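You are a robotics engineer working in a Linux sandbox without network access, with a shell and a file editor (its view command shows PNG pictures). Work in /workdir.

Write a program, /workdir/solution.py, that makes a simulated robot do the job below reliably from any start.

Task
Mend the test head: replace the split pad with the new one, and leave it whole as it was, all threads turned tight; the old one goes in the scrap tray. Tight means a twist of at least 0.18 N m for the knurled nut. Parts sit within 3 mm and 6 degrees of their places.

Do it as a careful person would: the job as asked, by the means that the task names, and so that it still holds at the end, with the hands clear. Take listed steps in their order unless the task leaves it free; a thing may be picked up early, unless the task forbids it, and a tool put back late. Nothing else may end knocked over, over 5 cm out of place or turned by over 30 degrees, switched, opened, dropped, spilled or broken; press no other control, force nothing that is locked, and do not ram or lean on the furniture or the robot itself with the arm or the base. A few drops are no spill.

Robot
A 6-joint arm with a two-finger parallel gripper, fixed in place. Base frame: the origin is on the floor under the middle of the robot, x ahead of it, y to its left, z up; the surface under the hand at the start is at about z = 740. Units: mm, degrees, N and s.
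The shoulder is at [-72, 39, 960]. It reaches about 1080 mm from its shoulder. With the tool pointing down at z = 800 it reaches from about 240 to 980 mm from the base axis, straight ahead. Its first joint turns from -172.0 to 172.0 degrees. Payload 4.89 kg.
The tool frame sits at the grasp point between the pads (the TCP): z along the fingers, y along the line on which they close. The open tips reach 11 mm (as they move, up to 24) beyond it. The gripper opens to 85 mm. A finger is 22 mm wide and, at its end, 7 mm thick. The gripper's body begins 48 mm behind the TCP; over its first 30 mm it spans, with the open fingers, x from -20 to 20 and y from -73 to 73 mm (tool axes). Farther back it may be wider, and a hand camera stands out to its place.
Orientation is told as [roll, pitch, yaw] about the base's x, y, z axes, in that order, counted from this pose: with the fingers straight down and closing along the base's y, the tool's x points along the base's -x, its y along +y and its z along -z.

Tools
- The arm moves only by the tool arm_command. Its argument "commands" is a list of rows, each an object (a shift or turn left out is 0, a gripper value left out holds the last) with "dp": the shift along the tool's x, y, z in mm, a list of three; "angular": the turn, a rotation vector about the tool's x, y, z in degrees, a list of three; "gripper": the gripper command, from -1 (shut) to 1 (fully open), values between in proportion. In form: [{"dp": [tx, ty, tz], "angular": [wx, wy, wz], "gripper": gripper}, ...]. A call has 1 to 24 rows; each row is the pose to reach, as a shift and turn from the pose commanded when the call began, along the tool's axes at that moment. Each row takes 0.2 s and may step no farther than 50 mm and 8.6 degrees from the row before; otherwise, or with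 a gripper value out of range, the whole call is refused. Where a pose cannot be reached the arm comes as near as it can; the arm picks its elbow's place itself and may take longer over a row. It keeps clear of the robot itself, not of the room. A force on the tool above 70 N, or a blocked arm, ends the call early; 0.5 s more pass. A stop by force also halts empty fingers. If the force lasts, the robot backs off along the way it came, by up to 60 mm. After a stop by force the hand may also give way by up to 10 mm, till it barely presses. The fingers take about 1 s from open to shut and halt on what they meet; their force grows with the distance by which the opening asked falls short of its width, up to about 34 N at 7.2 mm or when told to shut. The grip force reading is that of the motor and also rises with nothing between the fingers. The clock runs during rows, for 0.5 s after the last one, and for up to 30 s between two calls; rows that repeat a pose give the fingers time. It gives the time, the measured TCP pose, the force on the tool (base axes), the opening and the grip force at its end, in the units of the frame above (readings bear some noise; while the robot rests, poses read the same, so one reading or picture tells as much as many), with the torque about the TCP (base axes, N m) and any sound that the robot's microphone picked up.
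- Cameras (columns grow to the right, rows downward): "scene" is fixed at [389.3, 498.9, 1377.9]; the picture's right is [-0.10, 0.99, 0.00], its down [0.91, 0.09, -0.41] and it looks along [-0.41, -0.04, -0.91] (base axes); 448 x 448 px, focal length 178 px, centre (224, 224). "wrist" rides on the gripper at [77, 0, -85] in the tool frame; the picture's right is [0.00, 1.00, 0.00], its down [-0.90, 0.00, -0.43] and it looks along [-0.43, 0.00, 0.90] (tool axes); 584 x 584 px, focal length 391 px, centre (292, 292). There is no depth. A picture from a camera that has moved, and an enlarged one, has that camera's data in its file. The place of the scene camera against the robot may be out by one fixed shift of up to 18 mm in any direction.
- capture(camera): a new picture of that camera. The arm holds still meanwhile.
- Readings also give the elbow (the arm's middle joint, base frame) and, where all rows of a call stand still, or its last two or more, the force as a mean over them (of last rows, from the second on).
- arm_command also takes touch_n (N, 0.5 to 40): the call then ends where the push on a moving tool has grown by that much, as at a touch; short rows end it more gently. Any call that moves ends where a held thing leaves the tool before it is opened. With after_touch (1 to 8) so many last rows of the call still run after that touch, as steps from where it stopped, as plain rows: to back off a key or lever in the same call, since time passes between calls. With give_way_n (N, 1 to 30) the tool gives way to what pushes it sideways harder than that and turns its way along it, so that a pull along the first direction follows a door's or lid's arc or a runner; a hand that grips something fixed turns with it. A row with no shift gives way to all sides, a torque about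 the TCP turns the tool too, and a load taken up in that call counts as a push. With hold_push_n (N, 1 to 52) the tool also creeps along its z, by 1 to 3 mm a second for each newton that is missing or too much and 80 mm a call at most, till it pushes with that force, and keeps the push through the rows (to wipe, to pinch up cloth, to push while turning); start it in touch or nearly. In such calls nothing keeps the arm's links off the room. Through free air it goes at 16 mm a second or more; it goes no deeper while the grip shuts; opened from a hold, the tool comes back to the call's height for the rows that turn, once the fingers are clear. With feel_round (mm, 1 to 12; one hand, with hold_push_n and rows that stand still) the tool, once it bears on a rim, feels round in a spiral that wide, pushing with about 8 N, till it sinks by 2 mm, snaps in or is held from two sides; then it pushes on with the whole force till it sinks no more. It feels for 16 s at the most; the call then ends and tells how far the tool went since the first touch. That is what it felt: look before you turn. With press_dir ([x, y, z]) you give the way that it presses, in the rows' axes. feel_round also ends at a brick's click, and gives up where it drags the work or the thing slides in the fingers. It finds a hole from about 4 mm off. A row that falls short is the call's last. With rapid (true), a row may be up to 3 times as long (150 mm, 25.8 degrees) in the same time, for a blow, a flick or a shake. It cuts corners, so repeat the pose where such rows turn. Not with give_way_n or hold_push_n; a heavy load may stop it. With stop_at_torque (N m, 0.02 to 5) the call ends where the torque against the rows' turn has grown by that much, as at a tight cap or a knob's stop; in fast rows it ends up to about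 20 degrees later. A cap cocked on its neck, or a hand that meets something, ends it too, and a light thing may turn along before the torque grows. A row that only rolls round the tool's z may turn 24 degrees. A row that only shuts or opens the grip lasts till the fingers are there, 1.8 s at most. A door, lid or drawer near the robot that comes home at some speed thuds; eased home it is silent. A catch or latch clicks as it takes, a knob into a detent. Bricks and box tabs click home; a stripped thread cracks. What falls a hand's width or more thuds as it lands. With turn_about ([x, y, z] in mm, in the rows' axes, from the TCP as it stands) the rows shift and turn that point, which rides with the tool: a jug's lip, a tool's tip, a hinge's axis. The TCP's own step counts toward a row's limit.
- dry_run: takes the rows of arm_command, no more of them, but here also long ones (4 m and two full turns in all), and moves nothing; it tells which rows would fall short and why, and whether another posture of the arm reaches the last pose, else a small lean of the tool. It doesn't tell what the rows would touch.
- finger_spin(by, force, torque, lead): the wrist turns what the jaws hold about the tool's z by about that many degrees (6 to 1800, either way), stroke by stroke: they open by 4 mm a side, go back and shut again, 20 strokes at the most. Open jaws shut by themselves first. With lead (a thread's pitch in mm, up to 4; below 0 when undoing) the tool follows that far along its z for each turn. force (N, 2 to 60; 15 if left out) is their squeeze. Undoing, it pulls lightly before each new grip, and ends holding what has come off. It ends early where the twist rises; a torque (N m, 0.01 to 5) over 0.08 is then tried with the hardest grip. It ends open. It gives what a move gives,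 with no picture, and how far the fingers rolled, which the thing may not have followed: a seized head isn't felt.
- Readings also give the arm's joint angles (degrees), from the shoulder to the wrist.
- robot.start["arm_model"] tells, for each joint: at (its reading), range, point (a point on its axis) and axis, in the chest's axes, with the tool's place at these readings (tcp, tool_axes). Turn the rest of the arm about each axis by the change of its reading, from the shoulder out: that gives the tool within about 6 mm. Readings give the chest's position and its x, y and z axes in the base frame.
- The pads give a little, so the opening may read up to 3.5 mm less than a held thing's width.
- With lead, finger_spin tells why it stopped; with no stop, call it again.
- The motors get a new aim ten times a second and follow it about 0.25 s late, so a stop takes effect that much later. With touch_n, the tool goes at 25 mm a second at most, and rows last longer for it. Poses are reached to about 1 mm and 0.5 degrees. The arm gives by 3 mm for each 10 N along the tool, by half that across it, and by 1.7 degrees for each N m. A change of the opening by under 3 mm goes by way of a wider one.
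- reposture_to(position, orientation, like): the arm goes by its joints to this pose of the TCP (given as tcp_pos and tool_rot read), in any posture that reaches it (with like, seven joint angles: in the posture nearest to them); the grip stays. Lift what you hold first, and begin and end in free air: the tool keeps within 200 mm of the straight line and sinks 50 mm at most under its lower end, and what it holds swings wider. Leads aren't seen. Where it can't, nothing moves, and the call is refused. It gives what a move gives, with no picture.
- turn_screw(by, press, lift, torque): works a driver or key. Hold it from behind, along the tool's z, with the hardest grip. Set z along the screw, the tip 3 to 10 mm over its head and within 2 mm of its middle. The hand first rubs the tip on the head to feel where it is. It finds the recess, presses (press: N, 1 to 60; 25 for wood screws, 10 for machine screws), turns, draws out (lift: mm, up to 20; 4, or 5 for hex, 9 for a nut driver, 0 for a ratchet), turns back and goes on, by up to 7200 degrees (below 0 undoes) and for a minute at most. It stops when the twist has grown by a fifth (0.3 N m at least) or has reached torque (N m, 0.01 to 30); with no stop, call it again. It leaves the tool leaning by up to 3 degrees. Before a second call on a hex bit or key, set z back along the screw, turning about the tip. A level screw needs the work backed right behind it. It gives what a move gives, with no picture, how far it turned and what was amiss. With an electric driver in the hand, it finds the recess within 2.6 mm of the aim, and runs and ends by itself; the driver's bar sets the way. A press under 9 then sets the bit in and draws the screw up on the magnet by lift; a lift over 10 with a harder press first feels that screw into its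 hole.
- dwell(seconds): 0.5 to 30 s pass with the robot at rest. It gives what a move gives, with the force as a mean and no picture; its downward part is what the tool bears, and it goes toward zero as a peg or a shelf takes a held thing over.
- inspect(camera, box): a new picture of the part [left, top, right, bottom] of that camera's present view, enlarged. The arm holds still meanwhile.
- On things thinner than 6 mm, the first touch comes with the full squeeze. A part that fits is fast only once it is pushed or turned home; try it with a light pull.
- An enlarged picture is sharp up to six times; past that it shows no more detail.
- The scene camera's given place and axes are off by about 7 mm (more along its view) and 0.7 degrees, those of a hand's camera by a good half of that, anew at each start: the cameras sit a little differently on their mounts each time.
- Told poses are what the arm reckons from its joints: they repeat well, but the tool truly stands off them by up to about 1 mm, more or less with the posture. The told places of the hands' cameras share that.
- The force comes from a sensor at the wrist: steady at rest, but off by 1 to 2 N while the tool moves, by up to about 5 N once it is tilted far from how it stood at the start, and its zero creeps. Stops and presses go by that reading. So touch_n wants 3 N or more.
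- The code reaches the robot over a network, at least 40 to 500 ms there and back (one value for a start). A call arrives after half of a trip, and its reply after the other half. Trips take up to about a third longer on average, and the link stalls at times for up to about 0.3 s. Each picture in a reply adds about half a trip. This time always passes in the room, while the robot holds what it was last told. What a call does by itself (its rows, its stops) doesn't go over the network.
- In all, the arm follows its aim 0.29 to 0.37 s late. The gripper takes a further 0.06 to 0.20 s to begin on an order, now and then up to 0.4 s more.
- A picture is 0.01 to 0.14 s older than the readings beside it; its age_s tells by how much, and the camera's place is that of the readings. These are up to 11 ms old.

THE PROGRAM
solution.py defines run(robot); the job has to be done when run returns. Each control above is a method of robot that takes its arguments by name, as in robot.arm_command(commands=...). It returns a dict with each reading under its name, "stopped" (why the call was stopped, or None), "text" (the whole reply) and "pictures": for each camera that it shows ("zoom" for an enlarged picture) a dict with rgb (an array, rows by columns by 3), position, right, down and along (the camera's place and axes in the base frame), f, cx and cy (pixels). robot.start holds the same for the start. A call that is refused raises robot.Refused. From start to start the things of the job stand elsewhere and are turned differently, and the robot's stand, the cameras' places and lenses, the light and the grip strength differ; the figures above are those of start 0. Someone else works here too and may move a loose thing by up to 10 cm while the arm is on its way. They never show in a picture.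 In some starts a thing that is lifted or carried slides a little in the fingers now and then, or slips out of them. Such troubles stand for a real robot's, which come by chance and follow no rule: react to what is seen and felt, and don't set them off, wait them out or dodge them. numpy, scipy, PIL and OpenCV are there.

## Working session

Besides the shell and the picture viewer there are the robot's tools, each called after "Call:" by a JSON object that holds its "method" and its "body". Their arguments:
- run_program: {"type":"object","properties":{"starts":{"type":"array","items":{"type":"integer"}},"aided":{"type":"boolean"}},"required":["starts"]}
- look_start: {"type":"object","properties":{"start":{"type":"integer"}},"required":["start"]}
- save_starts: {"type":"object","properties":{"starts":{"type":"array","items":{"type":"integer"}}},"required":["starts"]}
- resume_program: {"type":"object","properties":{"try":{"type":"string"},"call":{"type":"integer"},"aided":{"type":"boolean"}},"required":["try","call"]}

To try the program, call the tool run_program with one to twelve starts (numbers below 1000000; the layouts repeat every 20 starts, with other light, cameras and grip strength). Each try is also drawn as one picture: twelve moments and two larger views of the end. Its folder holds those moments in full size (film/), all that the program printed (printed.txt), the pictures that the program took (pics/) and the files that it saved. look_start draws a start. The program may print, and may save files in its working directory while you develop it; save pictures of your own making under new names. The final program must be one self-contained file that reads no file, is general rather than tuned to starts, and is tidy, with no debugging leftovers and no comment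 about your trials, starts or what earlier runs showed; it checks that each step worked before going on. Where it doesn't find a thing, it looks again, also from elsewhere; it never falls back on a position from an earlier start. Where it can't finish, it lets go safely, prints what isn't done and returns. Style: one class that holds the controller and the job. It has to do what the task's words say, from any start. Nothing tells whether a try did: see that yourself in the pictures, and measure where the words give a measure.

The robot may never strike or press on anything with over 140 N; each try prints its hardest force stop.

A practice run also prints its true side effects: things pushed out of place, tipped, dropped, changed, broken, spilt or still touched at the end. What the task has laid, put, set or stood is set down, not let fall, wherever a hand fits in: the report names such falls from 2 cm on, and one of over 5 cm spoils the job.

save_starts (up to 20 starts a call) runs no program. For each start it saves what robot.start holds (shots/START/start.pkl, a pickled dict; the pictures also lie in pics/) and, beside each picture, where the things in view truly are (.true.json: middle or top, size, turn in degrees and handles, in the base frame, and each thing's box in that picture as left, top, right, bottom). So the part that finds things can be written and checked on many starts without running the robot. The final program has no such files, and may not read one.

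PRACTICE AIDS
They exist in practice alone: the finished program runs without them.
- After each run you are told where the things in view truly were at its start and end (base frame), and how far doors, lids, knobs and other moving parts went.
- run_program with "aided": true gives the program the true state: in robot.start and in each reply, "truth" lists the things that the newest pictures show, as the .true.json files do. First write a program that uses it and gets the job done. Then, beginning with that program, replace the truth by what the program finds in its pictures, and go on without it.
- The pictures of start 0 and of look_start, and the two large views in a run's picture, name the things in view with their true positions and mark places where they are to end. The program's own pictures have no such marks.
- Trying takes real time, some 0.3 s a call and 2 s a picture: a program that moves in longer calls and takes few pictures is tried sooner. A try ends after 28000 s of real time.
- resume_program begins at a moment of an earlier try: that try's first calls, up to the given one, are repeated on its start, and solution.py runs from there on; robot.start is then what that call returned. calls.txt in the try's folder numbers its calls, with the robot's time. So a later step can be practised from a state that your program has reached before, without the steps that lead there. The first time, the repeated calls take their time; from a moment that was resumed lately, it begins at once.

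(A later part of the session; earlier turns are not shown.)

```bash
cd /workdir && ls && cat core.py
```

```text
a.png
b.png
base.py
cal.pkl
core.py
dbg.py
exp1.py
exp2.py
exp3.py
exp4.py
exp5.py
exp6.py
geo.py
geo2.py
geo3.py
m_scene.png
m_wrist.png
mont.py
off1.py
off2.py
pics
runs
shots
solution.py
start0
tab.py
tmp
"""Mends the test head: its split seal pad goes in the scrap tray, the new one in its place.

The head is stripped (nuts, holder, nose, pad) and built up again in the leaflet's order.
Everything is found with the wrist camera, by colour first and then by fitting the outline
of the part. Lengths are in mm and angles in degrees. A part's pose (p, R) is the middle
of its foot and its axes.
"""
from types import SimpleNamespace

import cv2
import numpy as np
from scipy.optimize import least_squares
from scipy.spatial.transform import Rotation

EX, EY, UP = np.eye(3)
TOOL_DOWN = np.diag([-1.0, 1.0, -1.0])

# profile: (radius, height) up the outside; half: half length and width; width: between the
# fingers; waist: height of the grip; floor: lowest height for the fingertips; rests: tilts
# at which it can lie; seat: its foot over the bench when fitted; entry: top of what it goes over.
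NUT = SimpleNamespace(profile=((7.7, 0), (7.7, 6), (13.7, 6.01), (13.7, 17), (13.14, 18)),
                      bore=3.3, half=(14, 14), height=18, width=27.5, waist=12, floor=3.5,
                      rests=(0, 44, 90, 180), seat=99, entry=108.5)
NOSE = SimpleNamespace(profile=((10.5, 0), (10.5, 10), (5.5, 18)),
                       bore=3.32, half=(10.5, 10.5), height=18, width=20.8, waist=5.5, floor=1.8,
                       rests=(0, 90, 180), seat=106, entry=115)
PAD = SimpleNamespace(profile=((19.05, 0), (19.05, 8.8), (13.37, 8.81), (13.37, 23.45), (11.83, 24.93)),
                      bore=5.54, half=(19, 19), height=24.93, width=26.6, waist=17, floor=11,
                      rests=(0, 111, 180), seat=80, entry=115)
HOLDER = SimpleNamespace(profile=None, holes=((-53, 3.6), (0, 14.28), (53, 3.6)),
                         half=(68, 22), height=10, width=44, waist=5.5, floor=1.3,
                         rests=(0,), seat=89, entry=124)
# name: shape, colour, place along the head
PARTS = {"first nut": (NUT, "grey", -53), "second nut": (NUT, "grey", 53),
         "holder": (HOLDER, "blue", 0), "nose": (NOSE, "grey", 0),
         "split pad": (PAD, "brown", 0), "new pad": (PAD, "orange", 0)}
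NUTS = ("first nut", "second nut")
# The head's fixed body as boxes: half length, half width, top.
HEAD_BODY = ((85, 50, 16), (34, 52, 52), (70, 26, 72), (19, 19, 80), (60, 7, 115))
TRAY_HALF, TRAY_RIM, TRAY_FLOOR = (60, 50), 26, 4
# Ranges of hue, saturation and value.
COLOURS = {"mat": ((145, 198), (0.17, 0.6), (0.1, 2)), "blue": ((202, 235), (0.42, 1), (0.1, 2)),
           "red": ((-15, 11), (0.5, 1), (0.1, 2)), "orange": ((14, 34), (0.68, 1), (0.25, 2)),
           "brown": ((12, 36), (0.3, 0.68), (0.08, 0.75)), "grey": ((-40, 320), (0, 0.17), (0.2, 2))}
MAT_TINT = np.array([0.69, 1.0, 0.974])

PITCH, THREAD_START = 1.0, 6.0      # a nut rests this far over its seat before it is turned
STROKE = 270
SNUG, TIGHT = 0.08, 0.3             # N m
SHUT, WIDE = 0.0, 85.0
ATTEMPTS = 8


class Mender:
    """The controller and the job."""

    class Retry(Exception):
        """A step went wrong in a way that a new look and a new grip may mend."""

    class Unfinished(Exception):
        """The job can't go on."""

    def __init__(self, robot):
        self.robot = robot
        self.reading = robot.start
        self.arm = robot.start["arm_model"]
        self.p, self.R = self.measured()                # the commanded pose of the tool
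        self.mount = np.zeros(6)                        # true camera against the told one
        self.gain = np.ones(3, np.float32)              # white balance
        self.idle_push = 0.0                            # the force sensor's zero
        self.bench = 740.0                              # a first guess, measured later
        self.head = self.tray = self.held = None
        self.at = {}                                    # last known pose of each part
        self.cell, self.corner = 4.0, -1200.0           # a map of the bench
        ticks = np.arange(self.corner, -self.corner, self.cell)
        self.grid = np.stack(np.meshgrid(ticks, ticks, indexing="ij"), -1)
        self.mat = np.zeros(self.grid.shape[:2], bool)  # ever seen bare
        self.bare = self.mat.copy()                     # bare when last seen
        self.beyond = np.full(self.mat.shape, 1e3)      # signed distance out of the bare mat
        self.first_view = self.develop(robot.start["pictures"]["wrist"])
        self.balance(self.first_view)

    # ------------------------------------------------------------------ geometry

    @staticmethod
    def pose(p, R, **more):
        return SimpleNamespace(p=np.array(p, float), R=R, **more)

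    @staticmethod
    def turn(vector):
        return cv2.Rodrigues(np.radians(np.asarray(vector, float)))[0]

    @staticmethod
    def turn_vector(R):
        return Rotation.from_matrix(R).as_rotvec(degrees=True)

    @staticmethod
    def wrap(angle):
        return (angle + 180) % 360 - 180

    @staticmethod
    def bearing(v):
        return np.degrees(np.arctan2(v[1], v[0]))

    @staticmethod
    def tilt(R):
        return np.degrees(np.arccos(np.clip(R[2, 2], -1, 1)))

    def axes(self, yaw, lean=0.0):
        """Axes turned by yaw about the vertical, with z leaning toward their x."""
        return self.turn(UP * yaw) @ self.turn(EY * lean)

    def mid_yaw(self, p):
        """The tool's yaw at p with the last joint in the middle of its range."""
        pivot = np.add(self.reading["chest position"], self.arm["point"][0])
        swing = self.bearing(p - pivot) - self.bearing(self.reading["tcp_pos"] - pivot)
        return self.reading["joint angles"][0] + self.wrap(swing)

    def split(self, p, R):
        """A tool orientation as a lean (rotation vector) and a yaw that the wrist can reach."""
        side = np.cross(UP, -R[:, 2])
        lean = side / max(np.linalg.norm(side), 1e-9) * self.tilt(R @ TOOL_DOWN)
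        yaw = self.bearing(self.turn(-lean) @ -R[:, 0])
        mid = self.mid_yaw(p)
        return lean, mid + self.wrap(yaw - mid)

    def line(self, p0, R0, p1, R1, step=40.0):
        """Tool poses from one pose to another, a row apart."""
        (lean0, yaw0), (lean1, yaw1) = self.split(p0, R0), self.split(p1, R1)
        angle = np.linalg.norm(lean1 - lean0) + abs(yaw1 - yaw0)
        n = int(max(np.linalg.norm(p1 - p0) / step, angle / 8.3)) + 1
        return [(p0 + (p1 - p0) * t,
                 self.turn(lean0 + (lean1 - lean0) * t) @ self.axes(yaw0 + (yaw1 - yaw0) * t) @ TOOL_DOWN)
                for t in np.arange(1, n + 1) / n]

    @staticmethod
    def tip(opening):
        """How far the fingertips reach beyond the TCP."""
        return np.interp(opening, (0, 21, 29, 38, 47, 60, 85), (23.5, 23.5, 23.1, 22.3, 21.0, 18.6, 10.6))

    def seat(self, name):
        shape, _, along = PARTS[name]
        return self.head.p + self.head.R @ [along, 0, shape.seat]

    def on_head(self, name):
        """Whether the part was last known on or right over its stud."""
        return name in self.at and np.linalg.norm((self.at[name].p - self.seat(name))[:2]) < 5

    # ------------------------------------------------------------------ reach and room

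    def chain(self, joints):
        """The joints' points and axes and the tool's pose at these joint angles."""
        R, shift = np.array(self.reading["chest axes"]).T, np.array(self.reading["chest position"])
        points, axes = [], []
        for point, axis, angle in zip(self.arm["point"], self.arm["axis"], joints - self.arm["at"]):
            points.append(shift + R @ point)
            axes.append(R @ axis)
            R = R @ self.turn(np.multiply(axis, angle))
            shift = points[-1] - R @ point
        return np.array(points), np.array(axes), shift + R @ self.arm["tcp"], R @ np.transpose(self.arm["tool_axes"])

    def reaches(self, p, R):
        """Whether the arm gets to this pose with its joints at ease and its wrist well over the bench."""
        joints = np.array(self.reading["joint angles"], float)
        low, high = np.transpose(self.arm["range"])
        low, high = low + (6, 6, 0, 18, 6, 195, 6), high - (6, 6, 0, 12, 6, 15, 6)
        for aim_p, aim_R in self.line(self.p, self.R, p, R)[::2] + [(p, R)] * 5:
            points, axes, now_p, now_R = self.chain(joints)
            miss = np.r_[aim_p - now_p, 200 * np.radians(self.turn_vector(aim_R @ now_R.T))]
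            jacobian = np.c_[np.cross(axes, now_p - points), 200 * axes].T
            change = np.degrees(np.linalg.lstsq(jacobian, miss, rcond=1e-3)[0])
            joints = np.clip(joints + np.clip(change, -25, 25), low, high)
        return np.linalg.norm(miss) < 1 and points[4:, 2].min() > self.bench + 70 and points[4, 2] > self.bench + 110

    def within_reach(self, p, R):
        """The point p, drawn toward the middle of the workspace as far as the arm needs."""
        radius = np.linalg.norm(p[:2])
        inward = np.r_[p[:2], 0] / radius * np.sign(550 - radius)
        for distance in range(0, 500, 15):
            if self.reaches(p + inward * distance, R):
                return p + inward * distance
        raise self.Retry("a place is out of reach")

    def room(self, centres, radii, skip=None, floor=False):
        """The least gap between some balls and what stands on the bench.

        Whatever bounds the bare mat is taken to rise as steeply as the leaflet does.
        """
        boxes = [(self.head, box[:2], self.bench + box[2]) for box in HEAD_BODY if self.head]
        boxes += [(self.tray, TRAY_HALF, self.bench + TRAY_RIM)] if self.tray else []
        boxes += [(pose, PARTS[name][0].half, pose.p[2] + PARTS[name][0].height)
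                  for name, pose in self.at.items() if name not in (skip, self.held and self.held.name)]
        height = centres[:, 2] - self.bench
        i, j = np.clip((centres[:, :2] - self.corner) / self.cell + 0.5, 0, len(self.mat) - 1).astype(int).T
        gaps = [np.maximum((height - 2 * self.beyond[i, j]) / 5 ** 0.5, height - 270)]
        gaps += [height] if floor else []
        for pose, half, top in boxes:
            out = np.c_[np.abs((centres - pose.p) @ self.axes(self.bearing(pose.R[:, 1]) - 90))[:, :2] - half,
                        centres[:, 2] - top]
            gaps.append(np.linalg.norm(np.maximum(out, 0), axis=1) + np.minimum(out.max(1), 0))
        return np.min(np.array(gaps) - radii)

    def held_points(self):
        """Points round the held part, in the tool's frame."""
        shape = PARTS[self.held.name][0]
        box = [(x * shape.half[0], y * shape.half[1], z)
               for x in np.linspace(-1, 1, 5) for y in (-1, 0, 1) for z in (0, shape.height)]
        return self.held.p + np.array(box) @ self.held.R.T

    def hand_room(self, poses, opening=None, skip=None):
        """The least gap round the hand, its camera and its load over these tool poses."""
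        opening = self.reading["opening"] if opening is None else opening
        half, tip = opening / 2, self.tip(opening)
        fingers = [(x, side * y, z, r) for side in (-1, 1) for x, y, z, r in (
            (-7, half + 4, tip - 4, 5), (7, half + 4, tip - 4, 5), (0, half + 6, tip - 24, 13),
            (0, half + 14, tip - 50, 19))]
        fingers += [(*point, 0) for point in self.held_points()] if self.held else []
        body = [(0, -48, -68, 24), (0, 48, -68, 24), (0, 0, -100, 42), (78, 0, -92, 33),
                (0, 0, -170, 45), (0, 0, -245, 65)]
        gaps = []
        for balls, floor in ((np.array(fingers), False), (np.array(body), True)):
            centres = np.vstack([p + balls[:, :3] @ R.T for p, R in poses])
            gaps.append(self.room(centres, np.tile(balls[:, 3], len(poses)), skip, floor))
        return min(gaps)

    # ------------------------------------------------------------------ motion

    def measured(self):
        R = Rotation.from_euler("xyz", self.reading["tool_rot"], degrees=True).as_matrix()
        return np.array(self.reading["tcp_pos"], float), R @ TOOL_DOWN

    def push(self):
        """The upward force on the tool."""
        return self.reading.get("mean force", self.reading["force"])[2]

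    def follow(self, poses, opening=None, **options):
        """Takes the tool through these poses; tells why it was stopped, if it was."""
        for first in range(0, len(poses), 24):
            batch, rows, angular = poses[first:first + 24], [], np.zeros(3)
            for p, R in batch:
                vector = self.turn_vector(self.R.T @ R)
                if np.linalg.norm(vector - angular) > 180:
                    vector *= 1 - 360 / np.linalg.norm(vector)
                angular = vector
                rows.append({"dp": (self.R.T @ (p - self.p)).round(3).tolist(), "angular": angular.round(3).tolist()})
            if opening is not None:
                rows[0]["gripper"] = float(np.clip(opening / WIDE * 2 - 1, -1, 1))
            self.reading = self.robot.arm_command(commands=rows, **options)
            stopped = self.reading["stopped"]
            if stopped and "on the row's line" in stopped:
                way = batch[-1][0] - self.p
                self.p = self.p + way * ((self.measured()[0] - self.p) @ way) / max(way @ way, 1e-9)
            else:
                self.p, self.R = self.measured() if stopped else batch[-1]
            self.check_hold()
            if stopped:
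                return stopped
        return None

    def check_hold(self):
        """Notes where the held part is, and notices when the fingers have lost it."""
        if self.held:
            name, (p, R) = self.held.name, self.measured()
            self.at[name] = self.pose(p + R @ self.held.p, R @ self.held.R)
            if self.reading["opening"] < 8 or "left the tool" in (self.reading["stopped"] or ""):
                self.held = None
                raise self.Retry(f"the {name} slipped out of the fingers")

    def move(self, p, R=None, step=40.0, rest=0, **options):
        R = self.R if R is None else R
        return self.follow(self.line(self.p, self.R, p, R, step) + [(p, R)] * rest, **options)

    def touch(self, p, step=2.0, force=4.0):
        """Goes toward p till something is felt; tells whether it was."""
        return bool(self.move(p, step=step, touch_n=force))

    def rolled(self, angle, rise=0.0, step=22.5):
        """The poses of a roll about the tool's z, clockwise from above, with a steady rise."""
        n = int(np.ceil(abs(angle) / step)) or 1
        return [(self.p + UP * rise * k / n, self.R @ self.turn(UP * angle * k / n)) for k in range(1, n + 1)]

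    def fingers(self, opening):
        if opening > SHUT:
            self.held = None
        self.follow([(self.p, self.R)], opening)

    def travel(self, p, R, opening=None):
        """Up, across and down to a pose in free air, no higher than the things between require."""
< truncated lines 317-818 >
...)
        for _, p, R in sorted(rated, key=lambda option: option[0]):
            if self.reaches(p, R) and self.reaches(p + UP * 40, R):
                return p, R
        raise self.Retry("the hand has no room there")

    def pick_up(self, name):
        """Takes a part from the bench; one that isn't upright is taken so that it can be righted."""
        shape, pose = PARTS[name][0], self.at[name]
        tilt, opening = self.tilt(pose.R), shape.width + 18
        wish = self.mid_yaw(pose.p) + STROKE / 2 if shape is NUT else self.easy_yaw(pose.p)
        if shape is HOLDER:
            flip = self.holder_yaw() - self.bearing(self.head.R[:, 0])
            wish = self.bearing(pose.R[:, 0]) + flip
            grips = [(wish + turn, lean, turn + 12 * abs(lean)) for turn in (0, 180) for lean in (0, -10, 10, -25, 25)]
        elif tilt < 10:
            grips = [(wish + turn, lean, 0.3 * abs(turn) + 12 * abs(lean))
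                     for turn in range(-180, 180, 15) for lean in (0, -7, 7, -16, 16, -28, 28)]
        elif tilt > 170:
            opening = 2 * shape.half[1] + 14
            grips = [(yaw, lean, abs(lean + 55)) for yaw in range(0, 360, 15) for lean in (-55, 30, -25, 0)]
        else:
            toward = self.bearing(pose.R[:, 2])
            grips = [(toward + 180 * (lean < 0), lean, abs(min(tilt, 90) - (35 if lean < 0 else 65) - abs(lean)))
                     for lean in (-58, -45, -25, -10, 0, 15, 32)]
        options = []
        for yaw, lean, cost in grips:
            R = self.axes(yaw, lean) @ TOOL_DOWN
            options.append((cost, self.grip_point(shape, pose, R), R))
        point, R = self.choose(options, opening, name)
        self.travel(point - R[:, 2] * 35, R, opening)
        view = self.zoom(pose.p + pose.R[:, 2] * shape.height / 2, shape.half[0] + 16)
        pose = self.match_part(view, name, [pose], 6)
        if pose.support < 0.35:
            raise self.Retry(f"the {name} is no longer where it was seen")
        self.at[name] = pose
        self.grasp(name, R, self.grip_point(shape, pose, R))
        self.move(self.p + UP * 25, step=15)

    def placing(self, foot, yaw, tilt=0.0):
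        """The tool pose that puts the held part's foot there, upright unless a tilt is given."""
        R = self.axes(yaw, tilt) @ self.held.R.T
        return foot - R @ self.held.p, R

    def held_lean(self):
        """How far the tool leans toward its camera when the held part is upright."""
        x, _, z = self.held.R[:, 2]
        return np.degrees(np.arctan2(-x, -z))

    def free_spots(self, radius):
        """Bare places on the bench for a part of this radius, the handiest first."""
        clear = self.depth(self.bare) - radius
        for name, pose in self.at.items():
            if name != self.held.name:
                out = np.abs((self.grid - pose.p[:2]) @ self.axes(self.bearing(pose.R[:, 1]) - 90)[:2, :2])
                clear = np.minimum(clear, np.linalg.norm(np.maximum(out - PARTS[name][0].half, 0), axis=-1) - radius)
        out = np.linalg.norm(self.grid, axis=-1)
        merit = (5 * np.minimum(clear, 55) + np.minimum(-self.beyond, 110)
                 - np.abs(np.linalg.norm(self.grid - self.head.p[:2], axis=-1) - 150) - 0.2 * out)
        merit[(clear < 15) | (out < 400) | (out > 820)] = -np.inf
        while np.isfinite(merit.max()):
            spot = self.grid[np.unravel_index(merit.argmax(), merit.shape)]
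            merit[np.linalg.norm(self.grid - spot, axis=-1) < 60] = -np.inf
            yield np.r_[spot, self.bench]

    def set_down(self, foot):
        """Lowers the held part onto this spot by feel and lets go; tells whether the spot was free."""
        name = self.held.name
        shape, lean = PARTS[name][0], self.held_lean()
        tilt = (lean - np.clip(lean, -62, 36)) * np.sign(self.held.R[1, 1])
        wish = self.bearing(self.at[name].R[:, 1]) - 90
        opening = self.reading["opening"] + 14
        foot = foot + UP * shape.half[0] * abs(np.sin(np.radians(tilt)))
        raised = foot + UP * (TRAY_RIM + 6)
        p, R = self.choose([(abs(turn), *self.placing(raised, wish + turn, tilt)) for turn in range(-180, 180, 15)],
                           opening)
        self.travel(p, R)
        down = p + foot - raised
        if self.touch(down + UP * 7, step=5, force=5) or self.touch(down - UP * 12):
            if self.p[2] - down[2] < 12:
                self.fingers(opening)
                self.move(self.p - R[:, 2] * 35, step=15)
                return True
        self.move(p)
        return False

    def park(self):
        for _, spot in zip(range(4), self.free_spots(PARTS[self.held.name][0].half[0])):
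            if self.set_down(spot):
                return
        raise self.Retry("no free place was found on the bench")

    def lift_off(self, name):
        """Draws the held part straight up, clear of the head."""
        shape = PARTS[name][0]
        rise = self.bench + shape.entry + 6 - self.at[name].p[2]
        if self.touch(self.p + UP * rise, step=3, force=35 if shape is NOSE else 12):
            self.fingers(shape.width + 14)
            raise self.Retry(f"the {name} does not come off")

    def lower_onto_head(self, name):
        """Feeds the held part onto its stud, feeling round for it where it doesn't go on at once."""
        shape, seat = PARTS[name][0], self.seat(name)
        yaw = self.mid_yaw(seat) + STROKE / 2 if shape is NUT else self.easy_yaw(seat)
        if shape is HOLDER:
            yaw = self.holder_yaw() + 180 * (self.held.R[1, 1] < 0)
        rest = seat + UP * THREAD_START * (shape is NUT)
        over = np.r_[seat[:2], self.bench + shape.entry + 4]
        self.travel(*self.placing(over + UP * 12, yaw))
        misses = [np.zeros(3)] * 2 + [self.axes(135 * k)[:, 0] * (0.9 + 0.15 * k) for k in range(10)]
        for miss in misses:
            self.see_held()
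            self.move(*self.placing(over + miss, yaw), step=5, rest=1, touch_n=6)
            self.trim()
            self.move(*self.placing(over + miss - UP * 2, yaw))
            felt = self.touch(self.placing(rest + miss - UP * 5, yaw)[0], force=5)
            if felt and self.at[name].p[2] - rest[2] < (4 if shape is NOSE else 1.7):
                return
            self.move(self.placing(over + UP * 4, yaw)[0], step=8, rest=1)
        raise self.Retry(f"the {name} does not go onto its stud")

    def press_nose(self):
        """Pushes the held nose home and tries it with a light pull."""
        for force in (14, 24, 34):
            self.follow([(self.p, self.R)] * 8, hold_push_n=force)
            self.p = np.r_[self.p[:2], self.measured()[0][2]]
            home = self.p
            self.move(home, rest=2)
            for rise in (1.0, 1.6, 2.2, 2.8):
                self.move(home + UP * rise, rest=2)
                if self.push() < self.idle_push - 2:
                    self.move(home)
                    return
            self.move(home)
        raise self.Retry("the nose does not hold on its pin")

    # ------------------------------------------------------------------ nuts

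    def regrip_nut(self, name, yaw):
        """Lets go of a nut on its stud, rolls back to this yaw and takes it again."""
        self.fingers(NUT.width + 10)
        self.follow(self.rolled(self.split(self.p, self.R)[1] - yaw))
        self.trim()
        R = self.axes(yaw) @ TOOL_DOWN
        self.move(self.grip_point(NUT, self.at[name], R), R)
        self.grasp(name, R, self.p)

    def note_nut(self, name, rise):
        self.at[name] = self.pose(self.seat(name) + UP * np.clip(rise, 0, THREAD_START), self.head.R)

    def undo_nut(self, name):
        """Turns a nut off, stroke by stroke, till it follows a light pull; it is then still held."""
        start = self.mid_yaw(self.seat(name)) - STROKE / 2
        rise = self.at[name].p[2] - self.seat(name)[2]
        self.note_nut(name, rise)
        self.grasp_on_head(name, start)
        for _ in range(16):
            poses = self.rolled(-STROKE, PITCH * STROKE / 360)
            p, R = poses[-1]
            if self.follow(poses + [(p + UP * 3.5, R)] * 3, stop_at_torque=1.5):
                self.fingers(NUT.width + 10)
                raise self.Retry(f"the {name} does not turn")
            if self.measured()[0][2] - p[2] > 2.3 and self.push() > self.idle_push - 2.5:
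                if not self.touch(self.p + UP * 4, step=1.5):
                    return
            self.move(p)
            rise += PITCH * STROKE / 360
            self.held = None
            self.note_nut(name, rise)
            self.regrip_nut(name, start)
        raise self.Retry(f"the {name} does not come off its thread")

    def start_nut(self, name):
        """Gives the held nut its first half turn, about its own axis and pressing lightly."""
        foot, yaw = self.p + self.R @ self.held.p, self.bearing(self.R @ self.held.R[:, 0])
        self.follow([self.placing(foot - UP * (0.6 + PITCH * angle / 360), yaw - angle) for angle in range(8, 193, 8)],
                    stop_at_torque=2 * SNUG)
        self.held = None
        self.note_nut(name, THREAD_START - PITCH / 2)

    def run_nut_down(self, name):
        """Turns a started nut till it is snug; the fingers are round it."""
        start = self.mid_yaw(self.seat(name)) + STROKE / 2
        rise = self.at[name].p[2] - self.seat(name)[2]
        for _ in range(14):
            self.regrip_nut(name, start)
            snug = self.follow(self.rolled(STROKE, -PITCH * STROKE / 360 - 0.3), stop_at_torque=SNUG)
            rise -= PITCH * STROKE / 360
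            self.held = None
            self.note_nut(name, rise)
            if snug:
                return
        raise self.Retry(f"the {name} turns without getting tight")

    def tighten(self, name):
        self.note_nut(name, 0)
        self.grasp_on_head(name, max(self.easy_yaw(self.seat(name)), self.mid_yaw(self.seat(name)) + 60))
        for _ in range(3):
            stopped = self.follow(self.rolled(66, step=2.75), stop_at_torque=TIGHT - self.twist())
            if stopped:
                break
        self.fingers(NUT.width + 12)
        self.move(self.p + UP * 30, step=15)
        if "torque" not in (stopped or ""):
            raise self.Retry(f"the {name} is not tight yet")

    def twist(self):
        """The torque that already stands against tightening."""
        return float(np.clip(self.reading["torque"][2], 0, TIGHT - 0.05))

    # ------------------------------------------------------------------ the job

    def survey(self):
        head = self.find_head()
        self.set_head(head.p, head.R)
        self.find_tray()
        self.calibrate()

    def remove(self, name, again):
        """Takes a part off the head; the split pad goes in the tray, the others on the bench."""
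        scrap = name == "split pad"
        if again:
            pose = self.locate(name)
            if not self.on_head(name) and (not scrap or self.in_tray(pose.p)):
                return
        if not self.on_head(name):
            self.pick_up(name)
        else:
            self.undo_nut(name) if name in NUTS else self.grasp_on_head(name)
            self.lift_off(name)
        if not scrap:
            self.park()
            return
        self.find_tray()
        if not self.set_down(np.r_[self.tray.p[:2], self.bench + TRAY_FLOOR]):
            raise self.Retry("the floor of the tray was not felt")
        self.find_tray()
        if not self.in_tray(self.locate(name).p):
            raise self.Retry("the split pad is not in the tray")

    def install(self, name):
        """Fetches a part, fits it on the head and checks by eye that it is seated."""
        shape = PARTS[name][0]
        self.locate(name)
        if self.on_head(name):
            self.grasp_on_head(name)
            if shape is NUT:
                self.held = None
            else:
                self.lift_off(name)
        else:
            self.pick_up(name)
        if self.held:
            self.see_held()
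            if abs(self.held_lean()) > 10:
                self.park()
                raise self.Retry(f"the {name} was set down for a straighter grip")
            self.lower_onto_head(name)
            if shape is NOSE:
                self.press_nose()
            if shape is NUT:
                self.start_nut(name)
        if shape is NUT:
            self.run_nut_down(name)
        self.fingers(shape.width + 14)
        self.move(np.r_[self.p[:2], self.bench + 160], step=15)
        pose = self.see_on_head(name)
        if not pose or abs(pose.p[2] - self.seat(name)[2]) > 2:
            raise self.Retry(f"the {name} is not seen on its seat")
        self.at[name] = self.pose(self.seat(name), self.head.R)

    def persist(self, step):
        """Runs step(again) till it goes through."""
        for attempt in range(ATTEMPTS):
            try:
                if attempt:
                    self.recover()
                return step(attempt > 0)
            except self.Retry as trouble:
                print(f"Trying again: {trouble}.")
        raise self.Unfinished("a step failed too often")

    def recover(self):
        """Gets the hand empty and into free air."""
        if self.held and self.on_head(self.held.name):
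            shape = PARTS[self.held.name][0]
            if self.at[self.held.name].p[2] < self.bench + shape.entry - 2:
                self.fingers(shape.width + 14)
        if self.held:
            self.park()
        elif 8 < self.reading["opening"] and self.reading["grip_force"] > 5:
            self.fingers(self.reading["opening"] + 12)
        self.move(self.within_reach(self.p + UP * 30, self.R), step=15, rest=6)

    def work(self):
        steps = [("find the test head and the tray", lambda again: self.survey()),
                 ("find the new pad", lambda again: self.locate("new pad"))]
        steps += [(f"take off the {name}", lambda again, name=name: self.remove(name, again))
                  for name in (*NUTS, "holder", "nose", "split pad")]
        steps += [(f"fit the {name}", lambda again, name=name: self.install(name))
                  for name in ("new pad", "nose", "holder", *NUTS)]
        steps += [(f"tighten the {name}", lambda again, name=name: self.tighten(name)) for name in NUTS[::-1]]
        try:
            while steps:
                self.persist(steps[0][1])
                steps.pop(0)
            print("The test head is mended and the split pad is in the scrap tray.")
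        except (self.Unfinished, self.robot.Refused) as trouble:
            print(f"Stopped: {trouble}. Not done: {'; '.join(label for label, _ in steps)}.")
        try:
            self.recover()
            self.travel(self.within_reach(np.r_[self.p[:2], self.bench + 260], self.R), self.R, WIDE)
        except (self.Retry, self.robot.Refused) as trouble:
            print(f"The hand could not be drawn clear: {trouble}.")


def run(robot):
    Mender(robot).work()
```

```bash
cd /workdir && cat dbg.py && cat base.py && ls runs && ls runs/009_start0
```

```text
# ---- development hooks (not part of the final program)
import functools, time as _t
np.set_printoptions(suppress=True, precision=2, linewidth=200)
def _f(x):
    if isinstance(x, SimpleNamespace) and hasattr(x,'p') and not hasattr(x,'rgb'):
        return f"<{x.p} yaw{Mender.bearing(x.R[:,1])-90:.1f} tilt{Mender.tilt(x.R):.1f} s{getattr(x,'support',-1):.2f}>"
    if isinstance(x,(str,bool,int)) or x is None: return str(x)
    if isinstance(x,float): return f"{x:.2f}"
    if isinstance(x,np.ndarray) and x.size<=6: return str(x)
    return '.'
def _wrap(name, after=None, before=False):
    fn=getattr(Mender,name)
    def w(self,*a,**k):
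        if before: print(f"[{self.reading['time_s']:.0f} c{_N[0]}] == {name}",*map(_f,a))
        r=fn(self,*a,**k)
        if not before: print(f"  [{self.reading['time_s']:.0f} c{_N[0]}] {name}",*map(_f,a),'->',_f(r),after(self,r,*a) if after else '')
        return r
    setattr(Mender,name,w)
_N=[0]; _K=[0]
for _n in ('remove','install','tighten','recover','survey'): _wrap(_n,before=True)
_wrap('find_head'); _wrap('see_on_head',lambda s,r,n:(r.p-s.seat(n)) if r else ''); _wrap('see_lying'); _wrap('set_down')
_wrap('adjust',lambda s,r,*a:f"{s.mount} {_f(s.head)}")
_wrap('find_tray',lambda s,r:_f(s.tray)+str(np.array(s.tray.size)))
_wrap('see_held',lambda s,r:f"{s.held.p} lean {s.held_lean():.1f} s{_S[0]:.2f}")
_S=[0]
_match=Mender.match
def _m(self,view,model,*a):
    r=_match(self,view,model,*a); _S[0]=r.support
    if not hasattr(view,'k'): _K[0]+=1; view.k=_K[0]; view.best=-1
    if r.support>view.best:
        view.best=r.support
        im=np.clip(view.rgb,0,255).astype(np.uint8)[...,::-1].copy()
        pts=self.outline(view,model,r)[0]
        for u in (self.project(view,pts) if len(pts) else []): cv2.circle(im,(int(round(u[0])),int(round(u[1]))),2,(255,0,255),-1)
        cv2.putText(im,f"c{_N[0]} s{r.support:.2f}",(5,35),0,1.2,(0,255,255),3)
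        cv2.imwrite(f"fit_{_N[0]:03d}.jpg",im)
    return r
Mender.match=_m
class _Spy:
    def __init__(s,r): s.r=r; s.start=r.start; s.Refused=r.Refused
    def __getattr__(s,n):
        def call(**k):
            _N[0]+=1; o=getattr(s.r,n)(**k)
            if n=='arm_command':
                opt={a:round(b,2) for a,b in k.items() if a!='commands'}
                snd=[l for l in o['text'].split('\n') if 'sound' in l or 'heard' in l]
                if o['stopped'] or snd or 'stop_at_torque' in k or 'hold_push_n' in k:
                    print(f"      c{_N[0]} {opt} {o['tcp_pos']} {o['tool_rot']} F{o['force']} Tz{o['torque'][2]} op{o['opening']}",(o['stopped'] or '')[8:50],*snd)
            return o
        return call
def run(robot):
    Mender(_Spy(robot)).work()
import numpy as np, cv2, time
from scipy.spatial.transform import Rotation as Rot
from PIL import Image
R0=np.diag([-1.,1.,-1.])
def rot(roll=0,pitch=0,yaw=0):
    return Rot.from_euler('xyz',[roll,pitch,yaw],degrees=True).as_matrix()@R0
class B:
    def __init__(s,robot):
        s.r=robot; s.last=robot.start
        s.p=np.array(robot.start['tcp_pos'],float); s.R=rot(*robot.start['tool_rot'])
    def go(s,p=None,R=None,g=None,step=45,ang=8,hold=0,**kw):
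        p=s.p if p is None else np.array(p,float); R=s.R if R is None else R
        while True:
            dp=s.R.T@(p-s.p); rv=Rot.from_matrix(s.R.T@R).as_rotvec(degrees=True)
            n=max(1,int(np.ceil(max(np.linalg.norm(dp)/step,np.linalg.norm(rv)/ang))))
            m=min(n,24-hold)
            rows=[dict(dp=(dp*i/n).tolist(),angular=(rv*i/n).tolist()) for i in range(1,m+1)]
            if g is not None: rows[0]['gripper']=g
            if m==n: rows+= [dict(rows[-1]) for _ in range(hold)]
            o=s.r.arm_command(commands=rows,**kw); s.last=o
            if o['stopped']:
                print('STOP',o['stopped']); s.sync(); return o
            s.p=s.p+s.R@dp*m/n; s.R=s.R@Rot.from_rotvec(rv*m/n,degrees=True).as_matrix()
            if m==n: return o
    def sync(s):
        s.p=np.array(s.last['tcp_pos'],float); s.R=rot(*s.last['tool_rot'])
    def show(s,tag='',o=None):
        o=o or s.last
        print(tag,'t',o['time_s'],'cmd',np.round(s.p,1),o['tcp_pos'],o['tool_rot'],'F',o['force'],'T',o['torque'],'op',o['opening'],o['grip_force'],o['stopped'])
    def truth(s,name,o=None):
        o=o or s.last
        return [t for t in o['truth'] if t['name']==name]
def T(b,names=None):
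    o=b.r.capture(camera='wrist')
    print('   ',' | '.join(f"{t['name'][:8]} {t.get('centre')} y{t['yaw']} t{t.get('tilt')}" for t in o['truth'] if t['name'][:4] in (names or ('knur','pad ','cent','spli','new ','back'))))
def tail(o): return o['text'].split('chest axes')[-1].split('\n',1)[-1].replace('\n',' / ')
def Z(b,box=(219,310,365,456)): b.r.inspect(camera='wrist',box=list(box))
def park(b,xy,z,yaw=90,g=0.1):
    b.go([b.p[0],b.p[1],925],step=10); b.show('lifted'); Z(b)
    cur=(b.last['tool_rot'][2]+100)%360-100
    b.go(None,rot(0,0,(cur+yaw)/2))
    b.go([xy[0],xy[1],925],rot(0,0,yaw))
    b.go([xy[0],xy[1],z+8],step=25)
    b.go([xy[0],xy[1],z-6],step=1.5,touch_n=4); b.show('down')
    b.go(g=g); b.go([xy[0],xy[1],z+60]); T(b); b.go([xy[0],xy[1],925])
002_start1
003_start0
004_start0
005_start0
006_start0
007_start0
008_start0
008_start10
008_start11
008_start15
009_start0
calls.txt
film
film.png
fit_002.jpg
fit_003.jpg
fit_009.jpg
fit_011.jpg
fit_013.jpg
fit_015.jpg
fit_017.jpg
fit_021.jpg
fit_022.jpg
fit_026.jpg
fit_028.jpg
fit_030.jpg
fit_032.jpg
fit_034.jpg
fit_043.jpg
fit_213.jpg
fit_216.jpg
fit_218.jpg
fit_222.jpg
fit_224.jpg
fit_231.jpg
fit_234.jpg
fit_236.jpg
fit_240.jpg
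fit_242.jpg
fit_270.jpg
fit_275.jpg
fit_277.jpg
fit_305.jpg
fit_310.jpg
fit_312.jpg
fit_340.jpg
fit_345.jpg
fit_347.jpg
fit_375.jpg
fit_380.jpg
fit_382.jpg
fit_410.jpg
fit_415.jpg
fit_417.jpg
fit_445.jpg
fit_450.jpg
fit_452.jpg
fit_480.jpg
fit_485.jpg
fit_487.jpg
pics
printed.txt
solution.py
```

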